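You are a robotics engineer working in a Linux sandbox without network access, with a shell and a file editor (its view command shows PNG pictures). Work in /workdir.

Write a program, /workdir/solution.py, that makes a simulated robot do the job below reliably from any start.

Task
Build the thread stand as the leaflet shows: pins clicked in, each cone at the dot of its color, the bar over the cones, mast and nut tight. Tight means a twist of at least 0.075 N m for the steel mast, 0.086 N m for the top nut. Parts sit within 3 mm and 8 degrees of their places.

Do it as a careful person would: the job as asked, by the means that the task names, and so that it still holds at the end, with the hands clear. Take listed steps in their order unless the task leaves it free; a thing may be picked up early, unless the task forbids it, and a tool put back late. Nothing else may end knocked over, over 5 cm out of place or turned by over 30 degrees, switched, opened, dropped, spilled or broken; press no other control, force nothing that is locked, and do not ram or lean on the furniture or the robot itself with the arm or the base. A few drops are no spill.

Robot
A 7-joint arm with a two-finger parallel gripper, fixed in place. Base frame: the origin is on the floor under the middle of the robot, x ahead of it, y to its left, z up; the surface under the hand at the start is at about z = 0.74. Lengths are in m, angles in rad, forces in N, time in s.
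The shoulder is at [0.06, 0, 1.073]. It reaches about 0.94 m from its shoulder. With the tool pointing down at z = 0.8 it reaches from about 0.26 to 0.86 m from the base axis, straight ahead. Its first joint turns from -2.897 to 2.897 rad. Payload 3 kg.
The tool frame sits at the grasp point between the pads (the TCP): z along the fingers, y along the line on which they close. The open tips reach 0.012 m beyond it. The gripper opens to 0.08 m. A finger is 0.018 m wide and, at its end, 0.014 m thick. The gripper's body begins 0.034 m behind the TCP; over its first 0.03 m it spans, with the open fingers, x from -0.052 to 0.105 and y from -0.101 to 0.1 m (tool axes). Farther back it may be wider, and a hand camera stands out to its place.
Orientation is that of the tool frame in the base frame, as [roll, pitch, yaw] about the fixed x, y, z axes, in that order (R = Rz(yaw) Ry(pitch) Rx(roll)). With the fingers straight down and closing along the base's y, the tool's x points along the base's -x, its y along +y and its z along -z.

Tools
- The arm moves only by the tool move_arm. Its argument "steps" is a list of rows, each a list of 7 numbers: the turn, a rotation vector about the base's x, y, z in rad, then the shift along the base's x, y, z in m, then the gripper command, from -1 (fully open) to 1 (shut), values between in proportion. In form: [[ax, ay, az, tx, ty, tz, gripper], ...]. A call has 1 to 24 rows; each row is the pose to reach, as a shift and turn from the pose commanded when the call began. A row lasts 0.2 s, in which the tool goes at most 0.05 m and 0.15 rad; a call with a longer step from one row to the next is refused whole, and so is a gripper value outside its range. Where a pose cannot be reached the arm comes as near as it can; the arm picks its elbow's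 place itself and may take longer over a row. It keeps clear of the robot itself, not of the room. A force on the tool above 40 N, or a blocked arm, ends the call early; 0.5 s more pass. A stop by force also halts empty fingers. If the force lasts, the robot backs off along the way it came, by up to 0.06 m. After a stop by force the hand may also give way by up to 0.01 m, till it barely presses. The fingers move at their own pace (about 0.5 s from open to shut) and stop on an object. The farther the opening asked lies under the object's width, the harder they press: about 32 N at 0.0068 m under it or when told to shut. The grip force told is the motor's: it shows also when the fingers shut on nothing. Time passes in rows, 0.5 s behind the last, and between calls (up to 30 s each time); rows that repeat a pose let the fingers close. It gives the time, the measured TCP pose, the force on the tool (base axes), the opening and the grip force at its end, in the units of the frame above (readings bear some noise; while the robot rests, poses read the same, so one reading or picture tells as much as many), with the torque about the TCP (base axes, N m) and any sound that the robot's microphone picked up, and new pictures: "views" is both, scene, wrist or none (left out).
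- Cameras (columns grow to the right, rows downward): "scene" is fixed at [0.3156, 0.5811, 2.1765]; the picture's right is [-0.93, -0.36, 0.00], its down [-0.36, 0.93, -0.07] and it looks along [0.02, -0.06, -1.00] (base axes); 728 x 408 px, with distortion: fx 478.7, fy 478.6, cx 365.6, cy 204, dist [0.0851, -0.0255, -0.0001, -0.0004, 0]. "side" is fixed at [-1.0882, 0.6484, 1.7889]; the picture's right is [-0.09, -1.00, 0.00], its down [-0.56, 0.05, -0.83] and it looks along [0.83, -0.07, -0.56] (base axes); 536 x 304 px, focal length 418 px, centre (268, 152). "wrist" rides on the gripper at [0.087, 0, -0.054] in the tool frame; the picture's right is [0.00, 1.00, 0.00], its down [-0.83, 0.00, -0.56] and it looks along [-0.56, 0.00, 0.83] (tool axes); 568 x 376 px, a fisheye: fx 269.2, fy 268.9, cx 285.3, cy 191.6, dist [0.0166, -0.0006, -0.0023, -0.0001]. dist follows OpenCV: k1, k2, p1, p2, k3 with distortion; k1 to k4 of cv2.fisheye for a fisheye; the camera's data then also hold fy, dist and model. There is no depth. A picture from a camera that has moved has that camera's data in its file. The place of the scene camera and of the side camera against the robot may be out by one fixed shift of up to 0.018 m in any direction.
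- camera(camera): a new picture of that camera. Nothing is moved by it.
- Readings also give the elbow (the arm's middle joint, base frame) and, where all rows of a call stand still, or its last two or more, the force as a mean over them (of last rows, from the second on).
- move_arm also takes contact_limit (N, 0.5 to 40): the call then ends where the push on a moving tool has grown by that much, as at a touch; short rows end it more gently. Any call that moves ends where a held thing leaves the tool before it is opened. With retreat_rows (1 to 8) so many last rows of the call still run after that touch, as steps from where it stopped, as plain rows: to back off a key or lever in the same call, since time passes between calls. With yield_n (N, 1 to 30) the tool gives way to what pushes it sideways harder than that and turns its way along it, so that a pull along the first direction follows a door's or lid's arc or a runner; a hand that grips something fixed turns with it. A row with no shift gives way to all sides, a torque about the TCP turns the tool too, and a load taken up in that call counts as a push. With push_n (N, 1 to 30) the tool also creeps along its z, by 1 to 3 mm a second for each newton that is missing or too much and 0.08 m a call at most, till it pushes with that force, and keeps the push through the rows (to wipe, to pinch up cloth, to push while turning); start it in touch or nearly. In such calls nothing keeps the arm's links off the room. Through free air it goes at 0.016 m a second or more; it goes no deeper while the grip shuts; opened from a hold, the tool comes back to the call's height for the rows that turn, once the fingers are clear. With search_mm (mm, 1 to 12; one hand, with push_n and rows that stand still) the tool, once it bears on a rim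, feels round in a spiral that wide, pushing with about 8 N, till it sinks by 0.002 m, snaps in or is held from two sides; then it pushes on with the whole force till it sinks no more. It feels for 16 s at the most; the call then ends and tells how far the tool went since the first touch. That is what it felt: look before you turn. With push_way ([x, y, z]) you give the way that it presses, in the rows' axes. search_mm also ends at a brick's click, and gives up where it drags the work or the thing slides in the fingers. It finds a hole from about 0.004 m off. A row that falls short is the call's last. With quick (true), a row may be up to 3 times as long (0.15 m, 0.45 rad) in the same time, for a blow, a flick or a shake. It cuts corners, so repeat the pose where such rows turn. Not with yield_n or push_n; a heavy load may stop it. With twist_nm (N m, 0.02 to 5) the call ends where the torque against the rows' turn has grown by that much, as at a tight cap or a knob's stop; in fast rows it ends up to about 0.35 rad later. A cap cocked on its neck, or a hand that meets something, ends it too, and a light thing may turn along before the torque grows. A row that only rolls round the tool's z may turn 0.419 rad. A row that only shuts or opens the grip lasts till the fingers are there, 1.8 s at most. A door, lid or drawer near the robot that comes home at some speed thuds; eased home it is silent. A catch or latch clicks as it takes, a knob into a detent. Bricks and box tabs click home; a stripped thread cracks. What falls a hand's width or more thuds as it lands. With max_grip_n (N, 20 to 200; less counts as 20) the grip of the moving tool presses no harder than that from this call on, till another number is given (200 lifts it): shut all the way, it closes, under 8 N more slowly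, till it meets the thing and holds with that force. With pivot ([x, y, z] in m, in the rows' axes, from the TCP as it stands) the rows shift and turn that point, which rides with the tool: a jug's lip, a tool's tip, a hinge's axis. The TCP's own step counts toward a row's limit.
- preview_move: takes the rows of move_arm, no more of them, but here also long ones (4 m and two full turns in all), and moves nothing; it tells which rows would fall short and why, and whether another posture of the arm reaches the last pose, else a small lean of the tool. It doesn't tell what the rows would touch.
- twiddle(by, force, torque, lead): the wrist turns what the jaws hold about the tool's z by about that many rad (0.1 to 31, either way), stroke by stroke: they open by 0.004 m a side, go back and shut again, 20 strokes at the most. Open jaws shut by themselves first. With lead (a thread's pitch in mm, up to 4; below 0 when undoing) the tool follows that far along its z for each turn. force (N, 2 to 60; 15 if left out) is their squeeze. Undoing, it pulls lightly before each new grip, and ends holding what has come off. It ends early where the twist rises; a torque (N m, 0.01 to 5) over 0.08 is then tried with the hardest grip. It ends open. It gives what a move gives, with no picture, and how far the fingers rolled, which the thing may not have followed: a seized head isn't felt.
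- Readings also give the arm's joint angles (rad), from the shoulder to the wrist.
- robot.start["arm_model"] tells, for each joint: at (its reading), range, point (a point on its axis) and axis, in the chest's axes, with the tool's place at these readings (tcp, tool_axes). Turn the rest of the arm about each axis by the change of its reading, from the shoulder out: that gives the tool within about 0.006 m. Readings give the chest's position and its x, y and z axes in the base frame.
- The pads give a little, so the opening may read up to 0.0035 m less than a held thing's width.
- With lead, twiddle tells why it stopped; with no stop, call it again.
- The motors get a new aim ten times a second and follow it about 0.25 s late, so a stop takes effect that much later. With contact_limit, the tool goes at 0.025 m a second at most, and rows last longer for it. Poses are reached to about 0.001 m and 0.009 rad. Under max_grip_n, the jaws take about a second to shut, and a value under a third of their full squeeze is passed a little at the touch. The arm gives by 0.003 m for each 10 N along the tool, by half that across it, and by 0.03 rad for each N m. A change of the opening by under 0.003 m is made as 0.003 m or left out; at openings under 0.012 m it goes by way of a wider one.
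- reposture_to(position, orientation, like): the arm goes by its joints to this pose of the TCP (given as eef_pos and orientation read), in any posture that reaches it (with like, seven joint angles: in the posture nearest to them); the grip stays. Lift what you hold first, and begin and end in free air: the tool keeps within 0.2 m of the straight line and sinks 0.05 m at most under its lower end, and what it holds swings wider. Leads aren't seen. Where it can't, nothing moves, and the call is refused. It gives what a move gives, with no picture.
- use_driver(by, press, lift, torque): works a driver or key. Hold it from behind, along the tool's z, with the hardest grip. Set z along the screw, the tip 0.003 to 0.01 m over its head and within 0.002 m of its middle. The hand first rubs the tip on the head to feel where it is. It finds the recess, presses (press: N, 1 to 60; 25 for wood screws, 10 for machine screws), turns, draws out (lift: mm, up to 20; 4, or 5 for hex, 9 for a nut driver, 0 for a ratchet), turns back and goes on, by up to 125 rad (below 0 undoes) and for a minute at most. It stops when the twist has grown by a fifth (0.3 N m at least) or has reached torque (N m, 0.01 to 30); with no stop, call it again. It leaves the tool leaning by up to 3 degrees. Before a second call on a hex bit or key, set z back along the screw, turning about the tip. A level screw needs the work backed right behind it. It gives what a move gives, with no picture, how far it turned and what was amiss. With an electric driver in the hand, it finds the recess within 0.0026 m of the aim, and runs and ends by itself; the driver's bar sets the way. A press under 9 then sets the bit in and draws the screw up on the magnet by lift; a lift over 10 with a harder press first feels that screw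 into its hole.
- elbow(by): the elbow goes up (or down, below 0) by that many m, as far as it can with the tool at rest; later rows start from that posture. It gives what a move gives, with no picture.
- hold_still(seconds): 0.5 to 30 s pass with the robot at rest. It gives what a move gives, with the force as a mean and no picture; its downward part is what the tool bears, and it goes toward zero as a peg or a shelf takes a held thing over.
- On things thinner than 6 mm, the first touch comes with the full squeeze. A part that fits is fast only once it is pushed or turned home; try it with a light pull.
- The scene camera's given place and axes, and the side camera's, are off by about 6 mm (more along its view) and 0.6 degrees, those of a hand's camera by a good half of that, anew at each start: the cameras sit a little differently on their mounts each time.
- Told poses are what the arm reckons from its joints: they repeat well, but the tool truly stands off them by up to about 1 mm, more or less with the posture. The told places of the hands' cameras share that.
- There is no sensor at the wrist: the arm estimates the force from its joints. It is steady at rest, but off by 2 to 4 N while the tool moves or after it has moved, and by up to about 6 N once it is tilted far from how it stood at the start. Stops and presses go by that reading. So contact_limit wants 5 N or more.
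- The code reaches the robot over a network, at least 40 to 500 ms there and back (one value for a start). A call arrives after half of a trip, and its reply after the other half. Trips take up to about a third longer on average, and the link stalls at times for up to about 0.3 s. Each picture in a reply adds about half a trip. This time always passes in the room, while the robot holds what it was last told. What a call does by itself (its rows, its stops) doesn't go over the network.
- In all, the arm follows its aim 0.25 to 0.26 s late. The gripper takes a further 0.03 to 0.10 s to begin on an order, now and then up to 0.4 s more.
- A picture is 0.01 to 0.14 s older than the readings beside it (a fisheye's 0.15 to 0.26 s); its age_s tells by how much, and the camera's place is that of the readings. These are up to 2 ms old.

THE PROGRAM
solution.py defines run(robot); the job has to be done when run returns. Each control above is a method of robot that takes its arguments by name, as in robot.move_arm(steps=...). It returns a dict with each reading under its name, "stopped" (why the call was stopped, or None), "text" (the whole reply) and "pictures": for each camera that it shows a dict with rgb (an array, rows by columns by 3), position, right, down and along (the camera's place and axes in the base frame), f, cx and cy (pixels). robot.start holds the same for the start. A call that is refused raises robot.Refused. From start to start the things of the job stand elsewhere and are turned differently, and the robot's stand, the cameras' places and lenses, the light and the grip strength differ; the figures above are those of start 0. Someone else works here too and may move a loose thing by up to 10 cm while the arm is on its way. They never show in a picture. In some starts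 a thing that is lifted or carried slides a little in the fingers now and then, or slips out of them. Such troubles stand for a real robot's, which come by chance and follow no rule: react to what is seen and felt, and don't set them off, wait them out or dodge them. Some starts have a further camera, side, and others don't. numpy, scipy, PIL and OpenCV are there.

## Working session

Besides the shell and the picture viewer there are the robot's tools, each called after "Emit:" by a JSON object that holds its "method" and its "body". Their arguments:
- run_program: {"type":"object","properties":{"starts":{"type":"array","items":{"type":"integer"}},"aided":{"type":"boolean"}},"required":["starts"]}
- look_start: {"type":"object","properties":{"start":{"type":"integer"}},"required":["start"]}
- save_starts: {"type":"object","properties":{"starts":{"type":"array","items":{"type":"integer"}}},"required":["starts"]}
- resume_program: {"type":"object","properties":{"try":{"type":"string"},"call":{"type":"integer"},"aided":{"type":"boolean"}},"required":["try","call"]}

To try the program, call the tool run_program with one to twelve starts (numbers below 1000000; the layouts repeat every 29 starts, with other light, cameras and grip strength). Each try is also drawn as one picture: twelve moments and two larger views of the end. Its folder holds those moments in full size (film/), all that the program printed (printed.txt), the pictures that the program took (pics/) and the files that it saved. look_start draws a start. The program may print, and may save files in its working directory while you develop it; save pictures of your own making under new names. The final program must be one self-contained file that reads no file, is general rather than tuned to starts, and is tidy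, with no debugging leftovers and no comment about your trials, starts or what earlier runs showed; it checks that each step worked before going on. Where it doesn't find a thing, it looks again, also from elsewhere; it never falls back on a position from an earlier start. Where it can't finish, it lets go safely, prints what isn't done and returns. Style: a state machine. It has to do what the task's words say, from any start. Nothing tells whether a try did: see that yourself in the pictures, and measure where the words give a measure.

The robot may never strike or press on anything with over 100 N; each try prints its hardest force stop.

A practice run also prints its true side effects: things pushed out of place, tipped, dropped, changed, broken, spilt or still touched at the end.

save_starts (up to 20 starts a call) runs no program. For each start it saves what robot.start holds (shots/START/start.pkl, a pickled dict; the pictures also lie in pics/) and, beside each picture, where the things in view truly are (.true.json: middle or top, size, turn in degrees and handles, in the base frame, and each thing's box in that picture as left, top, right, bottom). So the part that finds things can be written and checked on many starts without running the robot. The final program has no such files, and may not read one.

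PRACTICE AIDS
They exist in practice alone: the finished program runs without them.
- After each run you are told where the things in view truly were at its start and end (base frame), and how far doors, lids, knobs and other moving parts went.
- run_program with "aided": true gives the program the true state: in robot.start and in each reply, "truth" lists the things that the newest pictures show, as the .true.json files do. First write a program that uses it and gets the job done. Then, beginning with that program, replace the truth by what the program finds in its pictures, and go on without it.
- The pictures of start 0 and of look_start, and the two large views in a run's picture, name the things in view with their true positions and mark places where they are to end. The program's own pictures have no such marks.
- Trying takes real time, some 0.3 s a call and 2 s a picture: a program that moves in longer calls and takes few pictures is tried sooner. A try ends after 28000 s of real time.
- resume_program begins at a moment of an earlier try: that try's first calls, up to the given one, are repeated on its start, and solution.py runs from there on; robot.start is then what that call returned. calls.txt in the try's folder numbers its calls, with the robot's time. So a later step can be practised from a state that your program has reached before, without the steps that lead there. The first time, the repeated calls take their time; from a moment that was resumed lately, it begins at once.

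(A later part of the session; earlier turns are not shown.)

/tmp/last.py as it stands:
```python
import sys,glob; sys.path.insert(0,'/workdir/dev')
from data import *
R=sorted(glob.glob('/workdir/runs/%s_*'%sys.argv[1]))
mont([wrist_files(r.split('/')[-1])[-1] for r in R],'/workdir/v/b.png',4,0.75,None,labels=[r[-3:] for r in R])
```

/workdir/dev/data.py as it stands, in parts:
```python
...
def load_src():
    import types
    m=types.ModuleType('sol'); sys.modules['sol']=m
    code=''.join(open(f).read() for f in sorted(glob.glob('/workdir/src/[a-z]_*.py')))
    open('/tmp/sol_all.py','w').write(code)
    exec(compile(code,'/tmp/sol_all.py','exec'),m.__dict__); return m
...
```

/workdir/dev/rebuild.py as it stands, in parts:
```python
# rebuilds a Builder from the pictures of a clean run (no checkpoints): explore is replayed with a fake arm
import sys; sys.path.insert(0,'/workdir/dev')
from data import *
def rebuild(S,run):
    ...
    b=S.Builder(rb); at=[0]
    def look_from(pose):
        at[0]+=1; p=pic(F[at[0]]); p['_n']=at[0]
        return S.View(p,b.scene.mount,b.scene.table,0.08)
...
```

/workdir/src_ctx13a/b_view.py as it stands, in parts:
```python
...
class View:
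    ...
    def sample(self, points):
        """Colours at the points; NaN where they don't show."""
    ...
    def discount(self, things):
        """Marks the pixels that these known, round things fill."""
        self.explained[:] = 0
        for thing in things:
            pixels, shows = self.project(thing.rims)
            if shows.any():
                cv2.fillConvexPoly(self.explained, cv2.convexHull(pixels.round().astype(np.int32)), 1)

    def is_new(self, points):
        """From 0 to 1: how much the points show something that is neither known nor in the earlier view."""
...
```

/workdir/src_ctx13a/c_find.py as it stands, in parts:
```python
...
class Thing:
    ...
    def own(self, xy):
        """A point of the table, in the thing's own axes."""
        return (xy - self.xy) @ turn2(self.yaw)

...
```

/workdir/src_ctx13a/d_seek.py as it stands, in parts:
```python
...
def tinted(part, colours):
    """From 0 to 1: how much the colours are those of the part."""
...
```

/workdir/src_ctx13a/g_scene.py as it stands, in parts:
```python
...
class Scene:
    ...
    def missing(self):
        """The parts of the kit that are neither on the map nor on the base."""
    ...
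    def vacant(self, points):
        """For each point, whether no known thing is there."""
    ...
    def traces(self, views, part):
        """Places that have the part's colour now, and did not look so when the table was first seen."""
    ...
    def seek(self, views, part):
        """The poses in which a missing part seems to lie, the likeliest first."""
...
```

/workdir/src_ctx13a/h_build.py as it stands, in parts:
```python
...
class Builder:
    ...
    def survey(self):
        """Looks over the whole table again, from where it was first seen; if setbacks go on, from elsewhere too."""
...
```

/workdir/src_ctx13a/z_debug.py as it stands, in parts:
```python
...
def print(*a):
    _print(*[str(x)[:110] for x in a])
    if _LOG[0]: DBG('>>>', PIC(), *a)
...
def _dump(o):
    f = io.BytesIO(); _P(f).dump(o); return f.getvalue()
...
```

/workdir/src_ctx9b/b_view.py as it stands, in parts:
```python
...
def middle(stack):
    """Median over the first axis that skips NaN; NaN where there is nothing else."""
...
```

```bash
cd /workdir && python3 - <<'E'
import glob,json
F=sorted(glob.glob('runs/067_start426/pics/*_wrist.png'),key=lambda f:int(f.split('/')[-1].split('_')[0]))
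print(len(F))
P=[json.load(open(f[:-4]+'.json'))['position'] for f in F]
for i in range(20,150): print(i,[round(x,2) for x in P[i]],end=' ')
E
```

```text
591
20 [0.75, 0.44, 1.09] 21 [0.23, 0.65, 1.1] 22 [0.4, 0.61, 1.1] 23 [0.32, 0.65, 1.04] 24 [0.32, 0.65, 0.99] 25 [0.61, 0.33, 1.04] 26 [0.61, 0.3, 1.1] 27 [0.41, 0.48, 1.0] 28 [0.56, 0.57, 1.0] 29 [0.47, 0.55, 0.89] 30 [0.47, 0.55, 0.86] 31 [0.09, 0.38, 1.19] 32 [0.21, 0.35, 1.19] 33 [0.32, 0.29, 1.19] 34 [0.4, 0.19, 1.19] 35 [0.44, 0.07, 1.19] 36 [0.44, -0.06, 1.19] 37 [0.67, -0.2, 1.18] 38 [0.7, -0.05, 1.18] 39 [0.69, 0.11, 1.18] 40 [0.65, 0.27, 1.18] 41 [0.56, 0.4, 1.18] 42 [0.45, 0.51, 1.18] 43 [0.31, 0.59, 1.18] 44 [0.16, 0.64, 1.18] 45 [0.0, 0.64, 1.18] 46 [0.58, 0.47, 1.1] 47 [0.57, 0.34, 1.1] 48 [0.7, 0.31, 1.1] 49 [0.7, 0.32, 1.12] 50 [0.75, 0.44, 1.1] 51 [0.5, 0.44, 0.87] 52 [0.51, 0.39, 1.03] 53 [0.55, 0.39, 0.87] 54 [0.57, 0.43, 0.87] 55 [0.49, 0.35, 1.11] 56 [0.49, 0.34, 0.85] 57 [0.09, 0.38, 1.19] 58 [0.21, 0.35, 1.19] 59 [0.32, 0.29, 1.19] 60 [0.39, 0.19, 1.19] 61 [0.44, 0.07, 1.19] 62 [0.44, -0.06, 1.19] 63 [0.67, -0.2, 1.17] 64 [0.7, -0.04, 1.17] 65 [0.69, 0.12, 1.17] 66 [0.65, 0.27, 1.18] 67 [0.56, 0.4, 1.17] 68 [0.45, 0.51, 1.17] 69 [0.31, 0.59, 1.17] 70 [0.16, 0.64, 1.17] 71 [0.0, 0.64, 1.17] 72 [0.58, 0.47, 1.09] 73 [0.57, 0.34, 1.09] 74 [0.7, 0.31, 1.09] 75 [0.7, 0.32, 1.12] 76 [0.75, 0.44, 1.09] 77 [0.29, 0.55, 0.87] 78 [0.31, 0.51, 0.87] 79 [0.36, 0.51, 0.87] 80 [0.36, 0.56, 0.87] 81 [0.32, 0.52, 0.87] 82 [0.32, 0.52, 0.86] 83 [0.68, 0.25, 0.83] 84 [0.09, 0.38, 1.19] 85 [0.21, 0.35, 1.19] 86 [0.32, 0.29, 1.19] 87 [0.39, 0.19, 1.19] 88 [0.44, 0.07, 1.19] 89 [0.44, -0.06, 1.19] 90 [0.67, -0.2, 1.17] 91 [0.7, -0.04, 1.17] 92 [0.69, 0.12, 1.18] 93 [0.65, 0.27, 1.17] 94 [0.56, 0.4, 1.17] 95 [0.45,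 0.51, 1.17] 96 [0.31, 0.59, 1.17] 97 [0.16, 0.64, 1.17] 98 [-0.0, 0.64, 1.17] 99 [0.58, 0.47, 1.09] 100 [0.57, 0.34, 1.09] 101 [0.7, 0.31, 1.09] 102 [0.7, 0.32, 1.12] 103 [0.75, 0.44, 1.09] 104 [0.67, -0.2, 1.17] 105 [0.7, -0.04, 1.17] 106 [0.69, 0.12, 1.17] 107 [0.65, 0.27, 1.17] 108 [0.56, 0.4, 1.17] 109 [0.45, 0.51, 1.17] 110 [0.31, 0.59, 1.17] 111 [0.16, 0.64, 1.17] 112 [0.0, 0.64, 1.17] 113 [0.68, 0.42, 1.02] 114 [0.66, 0.36, 1.02] 115 [0.71, 0.36, 1.02] 116 [0.74, 0.39, 1.02] 117 [0.36, 0.76, 1.03] 118 [0.26, 0.66, 1.03] 119 [0.35, 0.71, 0.93] 120 [0.35, 0.71, 0.9] 121 [0.61, 0.37, 0.94] 122 [0.6, 0.22, 1.1] 123 [0.36, 0.49, 1.03] 124 [0.54, 0.49, 1.03] 125 [0.45, 0.53, 0.93] 126 [0.45, 0.53, 0.9] 127 [0.72, 0.37, 0.94] 128 [0.84, 0.36, 1.1] 129 [0.28, 0.59, 1.02] 130 [0.46, 0.59, 1.02] 131 [0.37, 0.61, 0.91] 132 [0.37, 0.61, 0.88] 133 [0.56, 0.4, 0.91] 134 [0.62, 0.27, 1.11] 135 [0.09, 0.38, 1.19] 136 [0.21, 0.35, 1.19] 137 [0.32, 0.29, 1.19] 138 [0.39, 0.19, 1.19] 139 [0.44, 0.07, 1.19] 140 [0.44, -0.06, 1.19] 141 [0.67, -0.2, 1.17] 142 [0.7, -0.04, 1.17] 143 [0.69, 0.11, 1.18] 144 [0.65, 0.27, 1.18] 145 [0.56, 0.4, 1.18] 146 [0.45, 0.51, 1.18] 147 [0.31, 0.59, 1.17] 148 [0.16, 0.64, 1.17] 149 [0.0, 0.64, 1.18] 
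```

View /workdir/runs/067_start426/film.png

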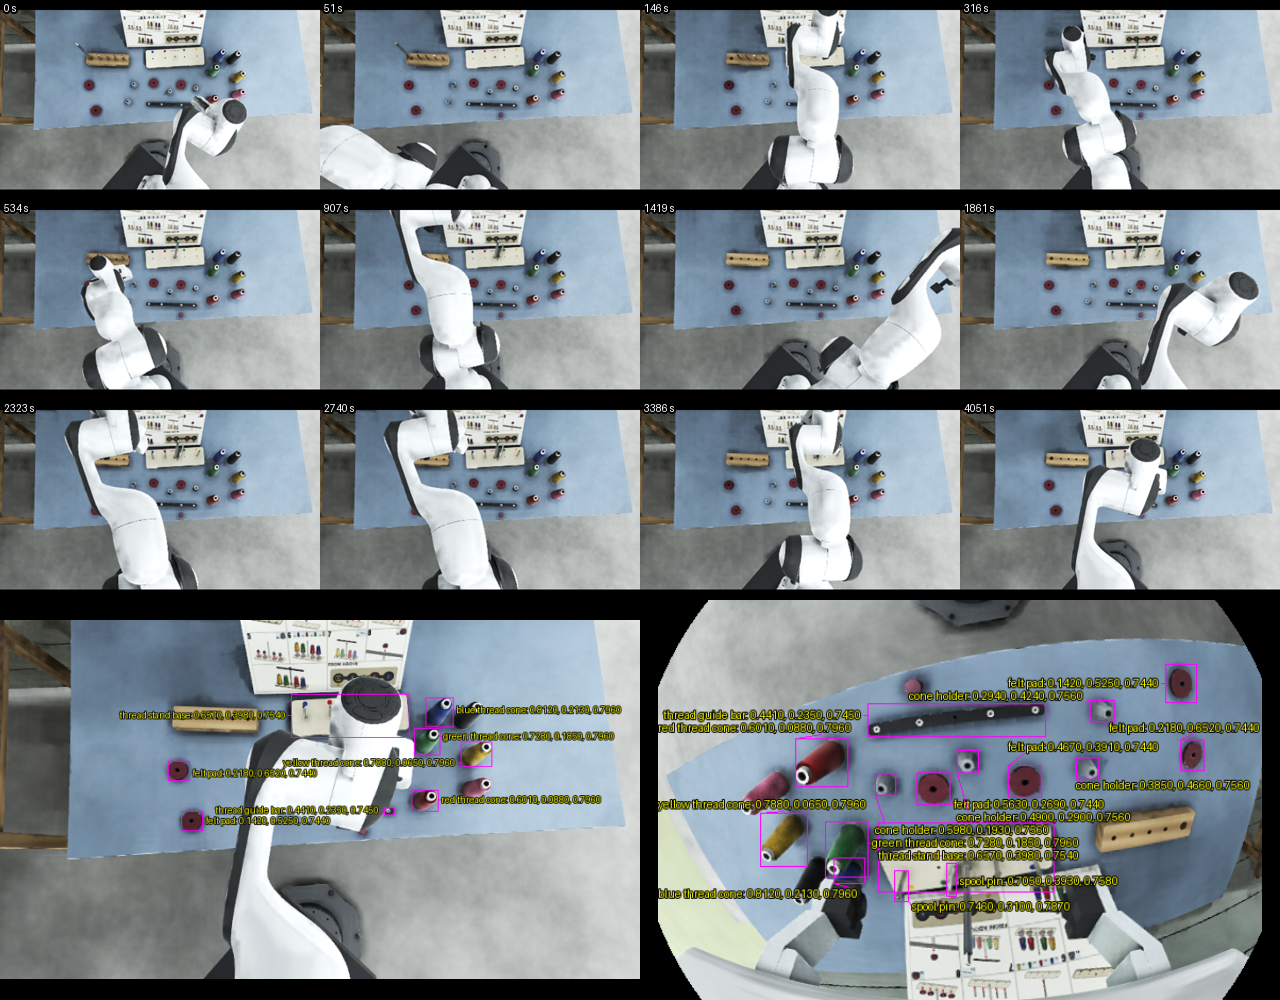

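```bash
cd /workdir && cat > /tmp/c426.py <<'E'
import sys,time; sys.path.insert(0,'/workdir/dev')
from rebuild import *
S=load_src()
b,at=rebuild(S,'067_start426')
sc=b.scene
sc.fitted=[('mast',0.0)]+[('pin',x) for x in S.STATIONS if x!=-0.055]
at[0]=134; b.setbacks=1; b.survey()
part=sc.missing()[0]; part=S.replace(part,origin=part); sc.discount(b.views,part)
c=np.array([0.705,0.393,0.758])
tr=sc.traces(b.views,part); print('traces',len(tr),(np.linalg.norm(tr[:,:2]-c[:2],axis=1)<0.03).sum(), 'vacant',sc.vacant(c[None]), 'own',sc.base.own(c[:2]),sc.leaflet.own(c[:2]))
for v in b.views:
    col=v.sample(c[None])
    if np.isfinite(col).all(): print(col.round(2),S.tinted(part,col).round(2),v.is_new(c[None]))
print(S.cv2.pointPolygonTest(sc.outline,c[:2].tolist(),True))
b.__dict__.pop('look_from',None); b.arm.__dict__.pop('line',None); b.arm.robot=None
open('/tmp/b426.pkl','wb').write(S._dump(b))
g=sc.seek(b.views,part); print([(x.middle.round(3),x.lean) for x in g])
E
python3 dev/pv.py 067_start426 3 1.0 145 151 152 154 113 115; time timeout 100 python3 /tmp/c426.py 2>&1 | tail -22; grep -n "def is_new" -A18 src/b_view.py; grep -n "_dump\|_load" -A8 src/z_debug.py | head -40
```

```text
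mount [-0.77 -1.64 -3.41] [ 0.19  0.38 -0.13] views 16 az [ 3.34 78.97]
survey c0/p0 base(0.658,0.398,135) rack(0.396,0.667,130) leaf(0.671,0.491,314) bar(0.443,0.235,130) pin(0.453,0.598,z0.746) pin(0.426,0.630,z0.746) pin(0.398,0.662,z0.746) pin(0.372,0.695,z0.746) mast(0.339,0.734,z0.746) cone(0.714,0.007) cone(0.601,0.087) cone(0.788,0.065) cone(0.812,0.213) cone(0.728,0.185) cone(0.856,0.148) pad(0.219,0.652) pad(0.564,0.268) pad(0.469,0.390) pad(0.143,0.524) hold(0.491,0.289) hold(0.599,0.192) hold(0.386,0.466) hold(0.295,0.423) nut(0.435,0.156)
survey c0/p0 base(0.657,0.398,135) rack(0.395,0.657,310) leaf(0.671,0.491,314) bar(0.439,0.233,130) cone(0.714,0.007) cone(0.728,0.185) cone(0.788,0.065) cone(0.602,0.087) cone(0.812,0.213) cone(0.856,0.148) pad(0.220,0.653) pad(0.468,0.390) pad(0.564,0.268) pad(0.143,0.525) hold(0.599,0.192) hold(0.491,0.289) hold(0.386,0.466) hold(0.294,0.424) nut(0.435,0.156)
traces 793 212 vacant [ True] own [-0.04 -0.03] [ 0.09 -0.04]
[[-0.13  0.36  0.14]] [1.] [1.]
[[-0.37  0.4   0.15]] [1.] [0.]
[[-0.15  0.32  0.14]] [1.] [1.]
[[0.22 0.31 0.14]] [1.] [0.48]
[[0.32 0.31 0.15]] [1.] [0.17]
[[0.42 0.3  0.14]] [1.] [0.26]
[[0.56 0.3  0.16]] [1.] [0.57]
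[[0.48 0.29 0.15]] [1.] [0.59]
[[-0.23  0.25  0.1 ]] [1.] [0.]
[[0.09 0.32 0.14]] [1.] [1.]
[[0.04 0.34 0.14]] [1.] [1.]
[[-0.09  0.32  0.13]] [1.] [1.]
0.32123465580752236
  seek pin [((0.38), [0.538, 0.514, 0.755]), ((0.37), [0.538, 0.515, 0.755]), ((0.32), [0.721, 0.402, 0.756])]
[(array([0.54, 0.51, 0.76]), np.float64(1.5902223904286257)), (array([0.72, 0.4 , 0.76]), np.float64(1.4395040009291706)), (array([0.69, 0.4 , 0.76]), np.float64(1.530645734577189))]
74:    def is_new(self, points):
75-        """From 0 to 1: how much the points show something that is neither known nor in the earlier view."""
76-        pixels, shows = self.project(points)
77-        columns, rows = np.moveaxis(np.where(shows[..., None], pixels, 0).round().astype(int), -1, 0)
78-        new = 1.0 - shows * self.explained[rows, columns]
79-        if self.earlier:
80-            change = (self.sample(points) - self.earlier.sample(points)) * [0.5, 1, 1]
81-            new *= ramp(np.nan_to_num(np.linalg.norm(change, axis=-1)), 0.06, 0.14)
82-        return new
83-
84-
85-def nan_median(stack):
86-    """Median over the first axis that skips NaN; NaN where there is nothing else."""
87-    ordered = np.sort(stack, 0)
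88-    count = np.isfinite(stack).sum(0)[None]
89-    low = np.take_along_axis(ordered, np.maximum(count - 1, 0) // 2, 0)
90-    high = np.take_along_axis(ordered, np.minimum(count // 2, len(stack) - 1), 0)
91-    return (low[0] + high[0]) / 2
92-
79:    def persistent_load(s, p): return eval(p)
80-def _view(n, gap):
81-    v = object.__new__(View); v.picture = {'_n': n}; v.gap = gap; return v
82-def _revive(b, root):
83-    import glob
84-    F = sorted(glob.glob(root + '/pics/*_wrist.png'), key=lambda f: int(f.split('/')[-1].split('_')[0]))
85-    for _, v in getattr(b, 'tour', []):
86-        n = v.picture['_n']; p = json.load(open(F[n].replace('.png', '.json'))); p['rgb'] = cv2.imread(F[n])[..., ::-1].copy(); p['_n'] = n
87-        v.__init__(p, b.scene.mount, b.scene.table, v.gap)
--
94:def _dump(o):
95-    f = io.BytesIO(); _P(f).dump(o); return f.getvalue()
96:def _load(b): return _U(io.BytesIO(b)).load()
97-def CHECKPOINT(b, state):
98-    if _LOG[0]:
99:        with open('states.pkl', 'ab') as f: pickle.dump((_N[0], state.name, _dump(b), _N[1]), f)
100-_RESUME = None
101-_UNTIL = 1e9
102-class _Stop(Exception): pass
103-def run(robot):
104-    try: _run(robot)
105-    except _Stop: pass
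106-def _run(robot):
107-    _LOG[0] = open('debug.txt', 'w')
--
113:    b = _load(blob); _revive(b, getattr(b, 'root', _ROOT)); b.arm.robot = r; b.arm.reply = robot.start; _N[0] = n
114-    if 'EXPERIMENT' in globals(): return EXPERIMENT(b)
115-    b.run(State[name])
116-
117-def SURVEYED(b):
118-    c = b.scene
119-    DBG('survey', PIC(), *[f"{t.kind[:4]}({t.xy[0]:.3f},{t.xy[1]:.3f}" + (f",{np.degrees(t.yaw):.0f})" if t.yaw else f",z{t.foot:.3f})" if t.foot > 0.741 else ")") for t in c.things()[:3] + c.loose])
120-def CHOSEN(b, merit):
121-    j = b.job; az = b.planner.polar
real	0m53.685s
user	0m51.962s
sys	0m4.042s
```

View /workdir/v/a.png

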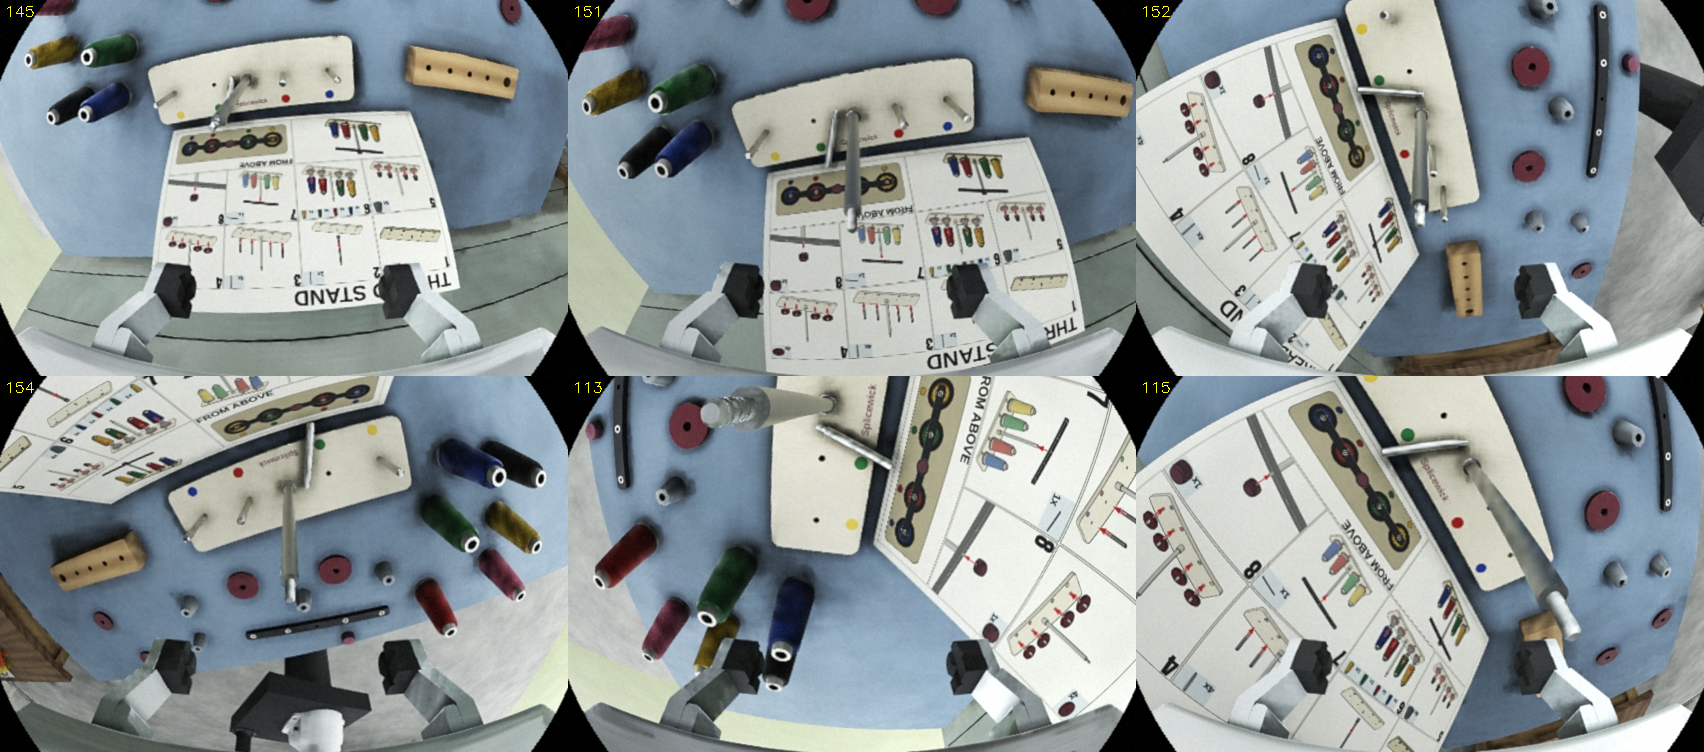

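Emit:
{"method": "run_program", "body": {"starts": [430,431,432,433]}}

```text
start 430: the program ran to its end; ended at 3691 s after 1123 calls; force stops 0; side effects: none; picture: runs/068_start430/film.png
truly, at the start (base frame, m): thread stand base middle [0.573, 0.238, 0.754], turned -43.0 degrees; felt pad middle [0.338, 0.276, 0.744], turned -58.0 degrees; cone holder middle [0.459, 0.037, 0.756], turned -54.0 degrees; yellow thread cone middle [0.904, -0.07, 0.796], turned -172.0 degrees; felt pad middle [0.285, 0.396, 0.744], turned -55.0 degrees; cone holder middle [0.373, 0.49, 0.756], turned -164.0 degrees; green thread cone middle [0.737, 0.046, 0.796], turned -58.0 degrees; felt pad middle [0.616, 0.371, 0.744], turned 40.0 degrees; cone holder middle [0.444, 0.411, 0.756], turned 168.0 degrees; red thread cone middle [0.671, -0.004, 0.796], turned 143.0 degrees; felt pad middle [0.196, 0.513, 0.744], turned 62.0 degrees; cone holder middle [0.801, 0.128, 0.756], turned 62.0 degrees; blue thread cone middle [0.767, 0.208, 0.796], turned -32.0 degrees; thread guide bar middle [0.46, 0.13, 0.745], turned -39.0 degrees; spool pin middle [0.45, 0.516, 0.788], turned -44.0 degrees; spool pin middle [0.419, 0.546, 0.788], turned -44.0 degrees
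truly, at the end (base frame, m): thread stand base middle [0.573, 0.238, 0.754], turned -43.0 degrees; felt pad middle [0.614, 0.201, 0.758], turned 168.0 degrees; cone holder middle [0.664, 0.153, 0.778], turned -127.0 degrees; yellow thread cone middle [0.481, 0.325, 0.818], turned 176.0 degrees; felt pad middle [0.482, 0.324, 0.758], turned -69.0 degrees; cone holder middle [0.533, 0.276, 0.778], turned -129.0 degrees; green thread cone middle [0.533, 0.276, 0.818], turned -2.0 degrees; felt pad middle [0.665, 0.152, 0.758], turned -105.0 degrees; cone holder middle [0.613, 0.2, 0.778], turned 35.0 degrees; red thread cone middle [0.613, 0.201, 0.818], turned 50.0 degrees; felt pad middle [0.533, 0.276, 0.758], turned 50.0 degrees; cone holder middle [0.482, 0.324, 0.778], turned 69.0 degrees; blue thread cone middle [0.665, 0.154, 0.818], turned -87.0 degrees; thread guide bar middle [0.573, 0.239, 0.964], turned 141.0 degrees; spool pin middle [0.533, 0.276, 0.787], turned -59.0 degrees; spool pin middle [0.664, 0.153, 0.787], turned -133.0 degrees
pick: the pin slipped out of the fingers
pick: the pin slipped out of the fingers
carry: the pin slipped out of the fingers
verify: the pad does not show in its place
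set_down: the pad slipped out of the fingers
carry: the pad slipped out of the fingers
carry: the cone slipped out of the fingers
pick: the fingers did not get round the cone
The stand is built.

start 431: the program ran to its end; ended at 1587 s after 544 calls; force stops 0; side effects: none; picture: runs/068_start431/film.png
truly, at the start (base frame, m): thread stand base middle [0.631, 0.51, 0.754], turned -46.0 degrees; felt pad middle [0.593, 0.375, 0.744], turned -88.0 degrees; cone holder middle [0.343, 0.652, 0.756], turned 72.0 degrees; yellow thread cone middle [0.815, 0.141, 0.796], turned 4.0 degrees; felt pad middle [0.137, 0.696, 0.744], turned -103.0 degrees; cone holder middle [0.652, 0.275, 0.756], turned -96.0 degrees; green thread cone middle [0.781, 0.256, 0.796], turned -117.0 degrees; felt pad middle [0.202, 0.616, 0.744], turned 52.0 degrees; cone holder middle [0.204, 0.454, 0.756], turned -108.0 degrees; red thread cone middle [0.595, 0.123, 0.796], turned -147.0 degrees; felt pad middle [0.293, 0.562, 0.744], turned 100.0 degrees; cone holder middle [0.457, 0.491, 0.756], turned -101.0 degrees; blue thread cone middle [0.823, 0.345, 0.796], turned 150.0 degrees; thread guide bar middle [0.375, 0.371, 0.745], turned 109.0 degrees; spool pin middle [0.471, 0.669, 0.788], turned -39.0 degrees; spool pin middle [0.438, 0.696, 0.788], turned -39.0 degrees
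truly, at the end (base frame, m): thread stand base middle [0.631, 0.51, 0.754], turned -46.0 degrees; felt pad middle [0.544, 0.6, 0.758], turned -65.0 degrees; cone holder middle [0.718, 0.42, 0.778], turned -3.0 degrees; yellow thread cone middle [0.543, 0.6, 0.818], turned 39.0 degrees; felt pad middle [0.718, 0.42, 0.758], turned 151.0 degrees; cone holder middle [0.544, 0.6, 0.778], turned -40.0 degrees; green thread cone middle [0.593, 0.549, 0.818], turned -43.0 degrees; felt pad middle [0.669, 0.47, 0.758], turned -3.0 degrees; cone holder middle [0.593, 0.549, 0.778], turned -34.0 degrees; red thread cone middle [0.669, 0.47, 0.818], turned -173.0 degrees; felt pad middle [0.593, 0.549, 0.758], turned 173.0 degrees; cone holder middle [0.669, 0.471, 0.778], turned -138.0 degrees; blue thread cone middle [0.718, 0.42, 0.818], turned -116.0 degrees; thread guide bar middle [0.63, 0.51, 0.964], turned 133.0 degrees; spool pin middle [0.593, 0.549, 0.787], turned -165.0 degrees; spool pin middle [0.544, 0.6, 0.787], turned -27.0 degrees
The stand is built.

start 432: the program ran to its end; ended at 2185 s after 743 calls; force stops 0; side effects: none; picture: runs/068_start432/film.png
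truly, at the start (base frame, m): thread stand base middle [0.488, 0.276, 0.754], turned -45.0 degrees; felt pad middle [0.195, 0.316, 0.744], turned -35.0 degrees; cone holder middle [0.618, 0.286, 0.756], turned -131.0 degrees; yellow thread cone middle [0.713, -0.026, 0.796], turned -10.0 degrees; felt pad middle [0.234, 0.727, 0.744], turned 102.0 degrees; cone holder middle [0.664, 0.251, 0.756], turned 146.0 degrees; green thread cone middle [0.637, 0.07, 0.796], turned -30.0 degrees; felt pad middle [0.321, 0.423, 0.744], turned -53.0 degrees; cone holder middle [0.485, 0.12, 0.756], turned -167.0 degrees; red thread cone middle [0.535, -0.022, 0.796], turned 14.0 degrees; felt pad middle [0.201, 0.502, 0.744], turned -50.0 degrees; cone holder middle [0.379, 0.208, 0.756], turned -173.0 degrees; blue thread cone middle [0.709, 0.153, 0.796], turned -103.0 degrees; thread guide bar middle [0.344, 0.163, 0.745], turned -43.0 degrees; spool pin middle [0.439, 0.555, 0.788], turned -41.0 degrees; spool pin middle [0.407, 0.583, 0.788], turned -41.0 degrees
truly, at the end (base frame, m): thread stand base middle [0.487, 0.273, 0.754], turned -45.0 degrees; felt pad middle [0.575, 0.184, 0.758], turned 150.0 degrees; cone holder middle [0.526, 0.234, 0.778], turned -167.0 degrees; yellow thread cone middle [0.4, 0.362, 0.818], turned 63.0 degrees; felt pad middle [0.399, 0.363, 0.758], turned 27.0 degrees; cone holder middle [0.448, 0.313, 0.778], turned -30.0 degrees; green thread cone middle [0.448, 0.312, 0.818], turned -5.0 degrees; felt pad middle [0.525, 0.234, 0.758], turned -169.0 degrees; cone holder middle [0.575, 0.184, 0.778], turned 98.0 degrees; red thread cone middle [0.527, 0.235, 0.818], turned -2.0 degrees; felt pad middle [0.448, 0.312, 0.758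], turned -43.0 degrees; cone holder middle [0.399, 0.362, 0.778], turned -107.0 degrees; blue thread cone middle [0.575, 0.184, 0.818], turned -109.0 degrees; thread guide bar middle [0.486, 0.273, 0.964], turned 135.0 degrees; spool pin middle [0.575, 0.184, 0.787], turned -116.0 degrees; spool pin middle [0.448, 0.312, 0.787], turned -53.0 degrees
fit: the mast did not find its place
fit: the mast did not find its place
set_down: the mast could not be set down
fit: the mast did not find its place
set_down: the mast could not be set down
fit: the mast did not find its place
set_down: the mast could not be set down
carry: the mast slipped out of the fingers
carry: the bar slipped out of the fingers
The stand is built.

start 433: the program ran to its end; ended at 1991 s after 615 calls; force stops 0; side effects: none; picture: runs/068_start433/film.png
truly, at the start (base frame, m): thread stand base middle [0.514, 0.387, 0.754], turned 136.0 degrees; felt pad middle [0.269, 0.459, 0.744], turned -144.0 degrees; cone holder middle [0.541, 0.593, 0.756], turned -73.0 degrees; yellow thread cone middle [0.918, 0.165, 0.796], turned -111.0 degrees; felt pad middle [0.16, 0.609, 0.744], turned -161.0 degrees; cone holder middle [0.56, 0.507, 0.756], turned 96.0 degrees; green thread cone middle [0.752, 0.227, 0.796], turned -133.0 degrees; felt pad middle [0.504, 0.727, 0.744], turned 64.0 degrees; cone holder middle [0.615, 0.111, 0.756], turned -114.0 degrees; red thread cone middle [0.645, 0.195, 0.796], turned 172.0 degrees; felt pad middle [0.279, 0.568, 0.744], turned -146.0 degrees; cone holder middle [0.656, 0.511, 0.756], turned -165.0 degrees; blue thread cone middle [0.768, 0.41, 0.796], turned -38.0 degrees; thread guide bar middle [0.435, 0.302, 0.745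], turned -44.0 degrees; spool pin middle [0.402, 0.587, 0.788], turned -63.0 degrees; spool pin middle [0.383, 0.624, 0.788], turned -63.0 degrees
truly, at the end (base frame, m): thread stand base middle [0.514, 0.387, 0.754], turned 136.0 degrees; felt pad middle [0.474, 0.425, 0.758], turned -70.0 degrees; cone holder middle [0.424, 0.474, 0.778], turned -28.0 degrees; yellow thread cone middle [0.605, 0.301, 0.818], turned 16.0 degrees; felt pad middle [0.554, 0.349, 0.758], turned 85.0 degrees; cone holder middle [0.605, 0.301, 0.778], turned -68.0 degrees; green thread cone middle [0.554, 0.349, 0.818], turned -87.0 degrees; felt pad middle [0.604, 0.301, 0.758], turned 101.0 degrees; cone holder middle [0.475, 0.426, 0.778], turned 123.0 degrees; red thread cone middle [0.475, 0.424, 0.818], turned -162.0 degrees; felt pad middle [0.424, 0.474, 0.758], turned -98.0 degrees; cone holder middle [0.554, 0.35, 0.778], turned -128.0 degrees; blue thread cone middle [0.424, 0.474, 0.818], turned -92.0 degrees; thread guide bar middle [0.513, 0.387, 0.964], turned -47.0 degrees; spool pin middle [0.474, 0.425, 0.787], turned 71.0 degrees; spool pin middle [0.604, 0.301, 0.787], turned 176.0 degrees
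drag: the bar is no longer where it was
The stand is built.
```

```bash
cd /workdir && cmp solution.py runs/068_start433/solution.py && echo same && python3 /tmp/last.py '06[78]'
```

```text
same
```

View /workdir/v/b.png

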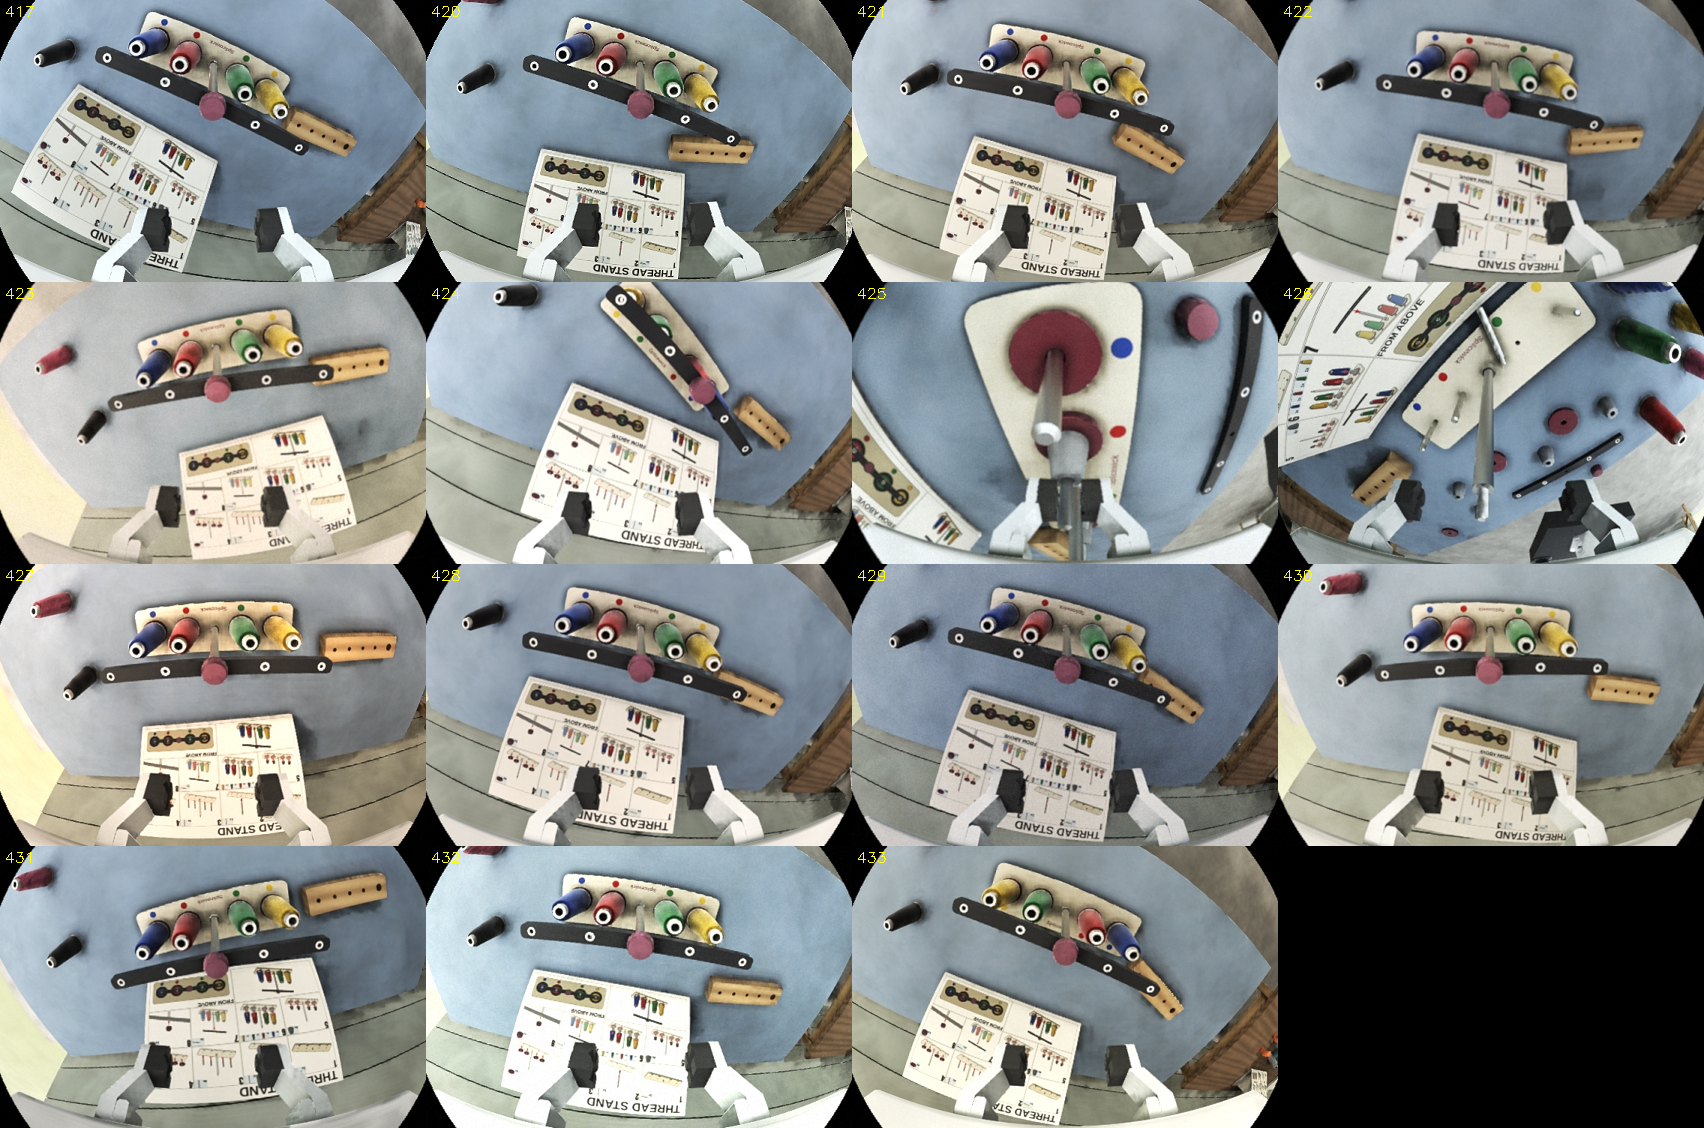

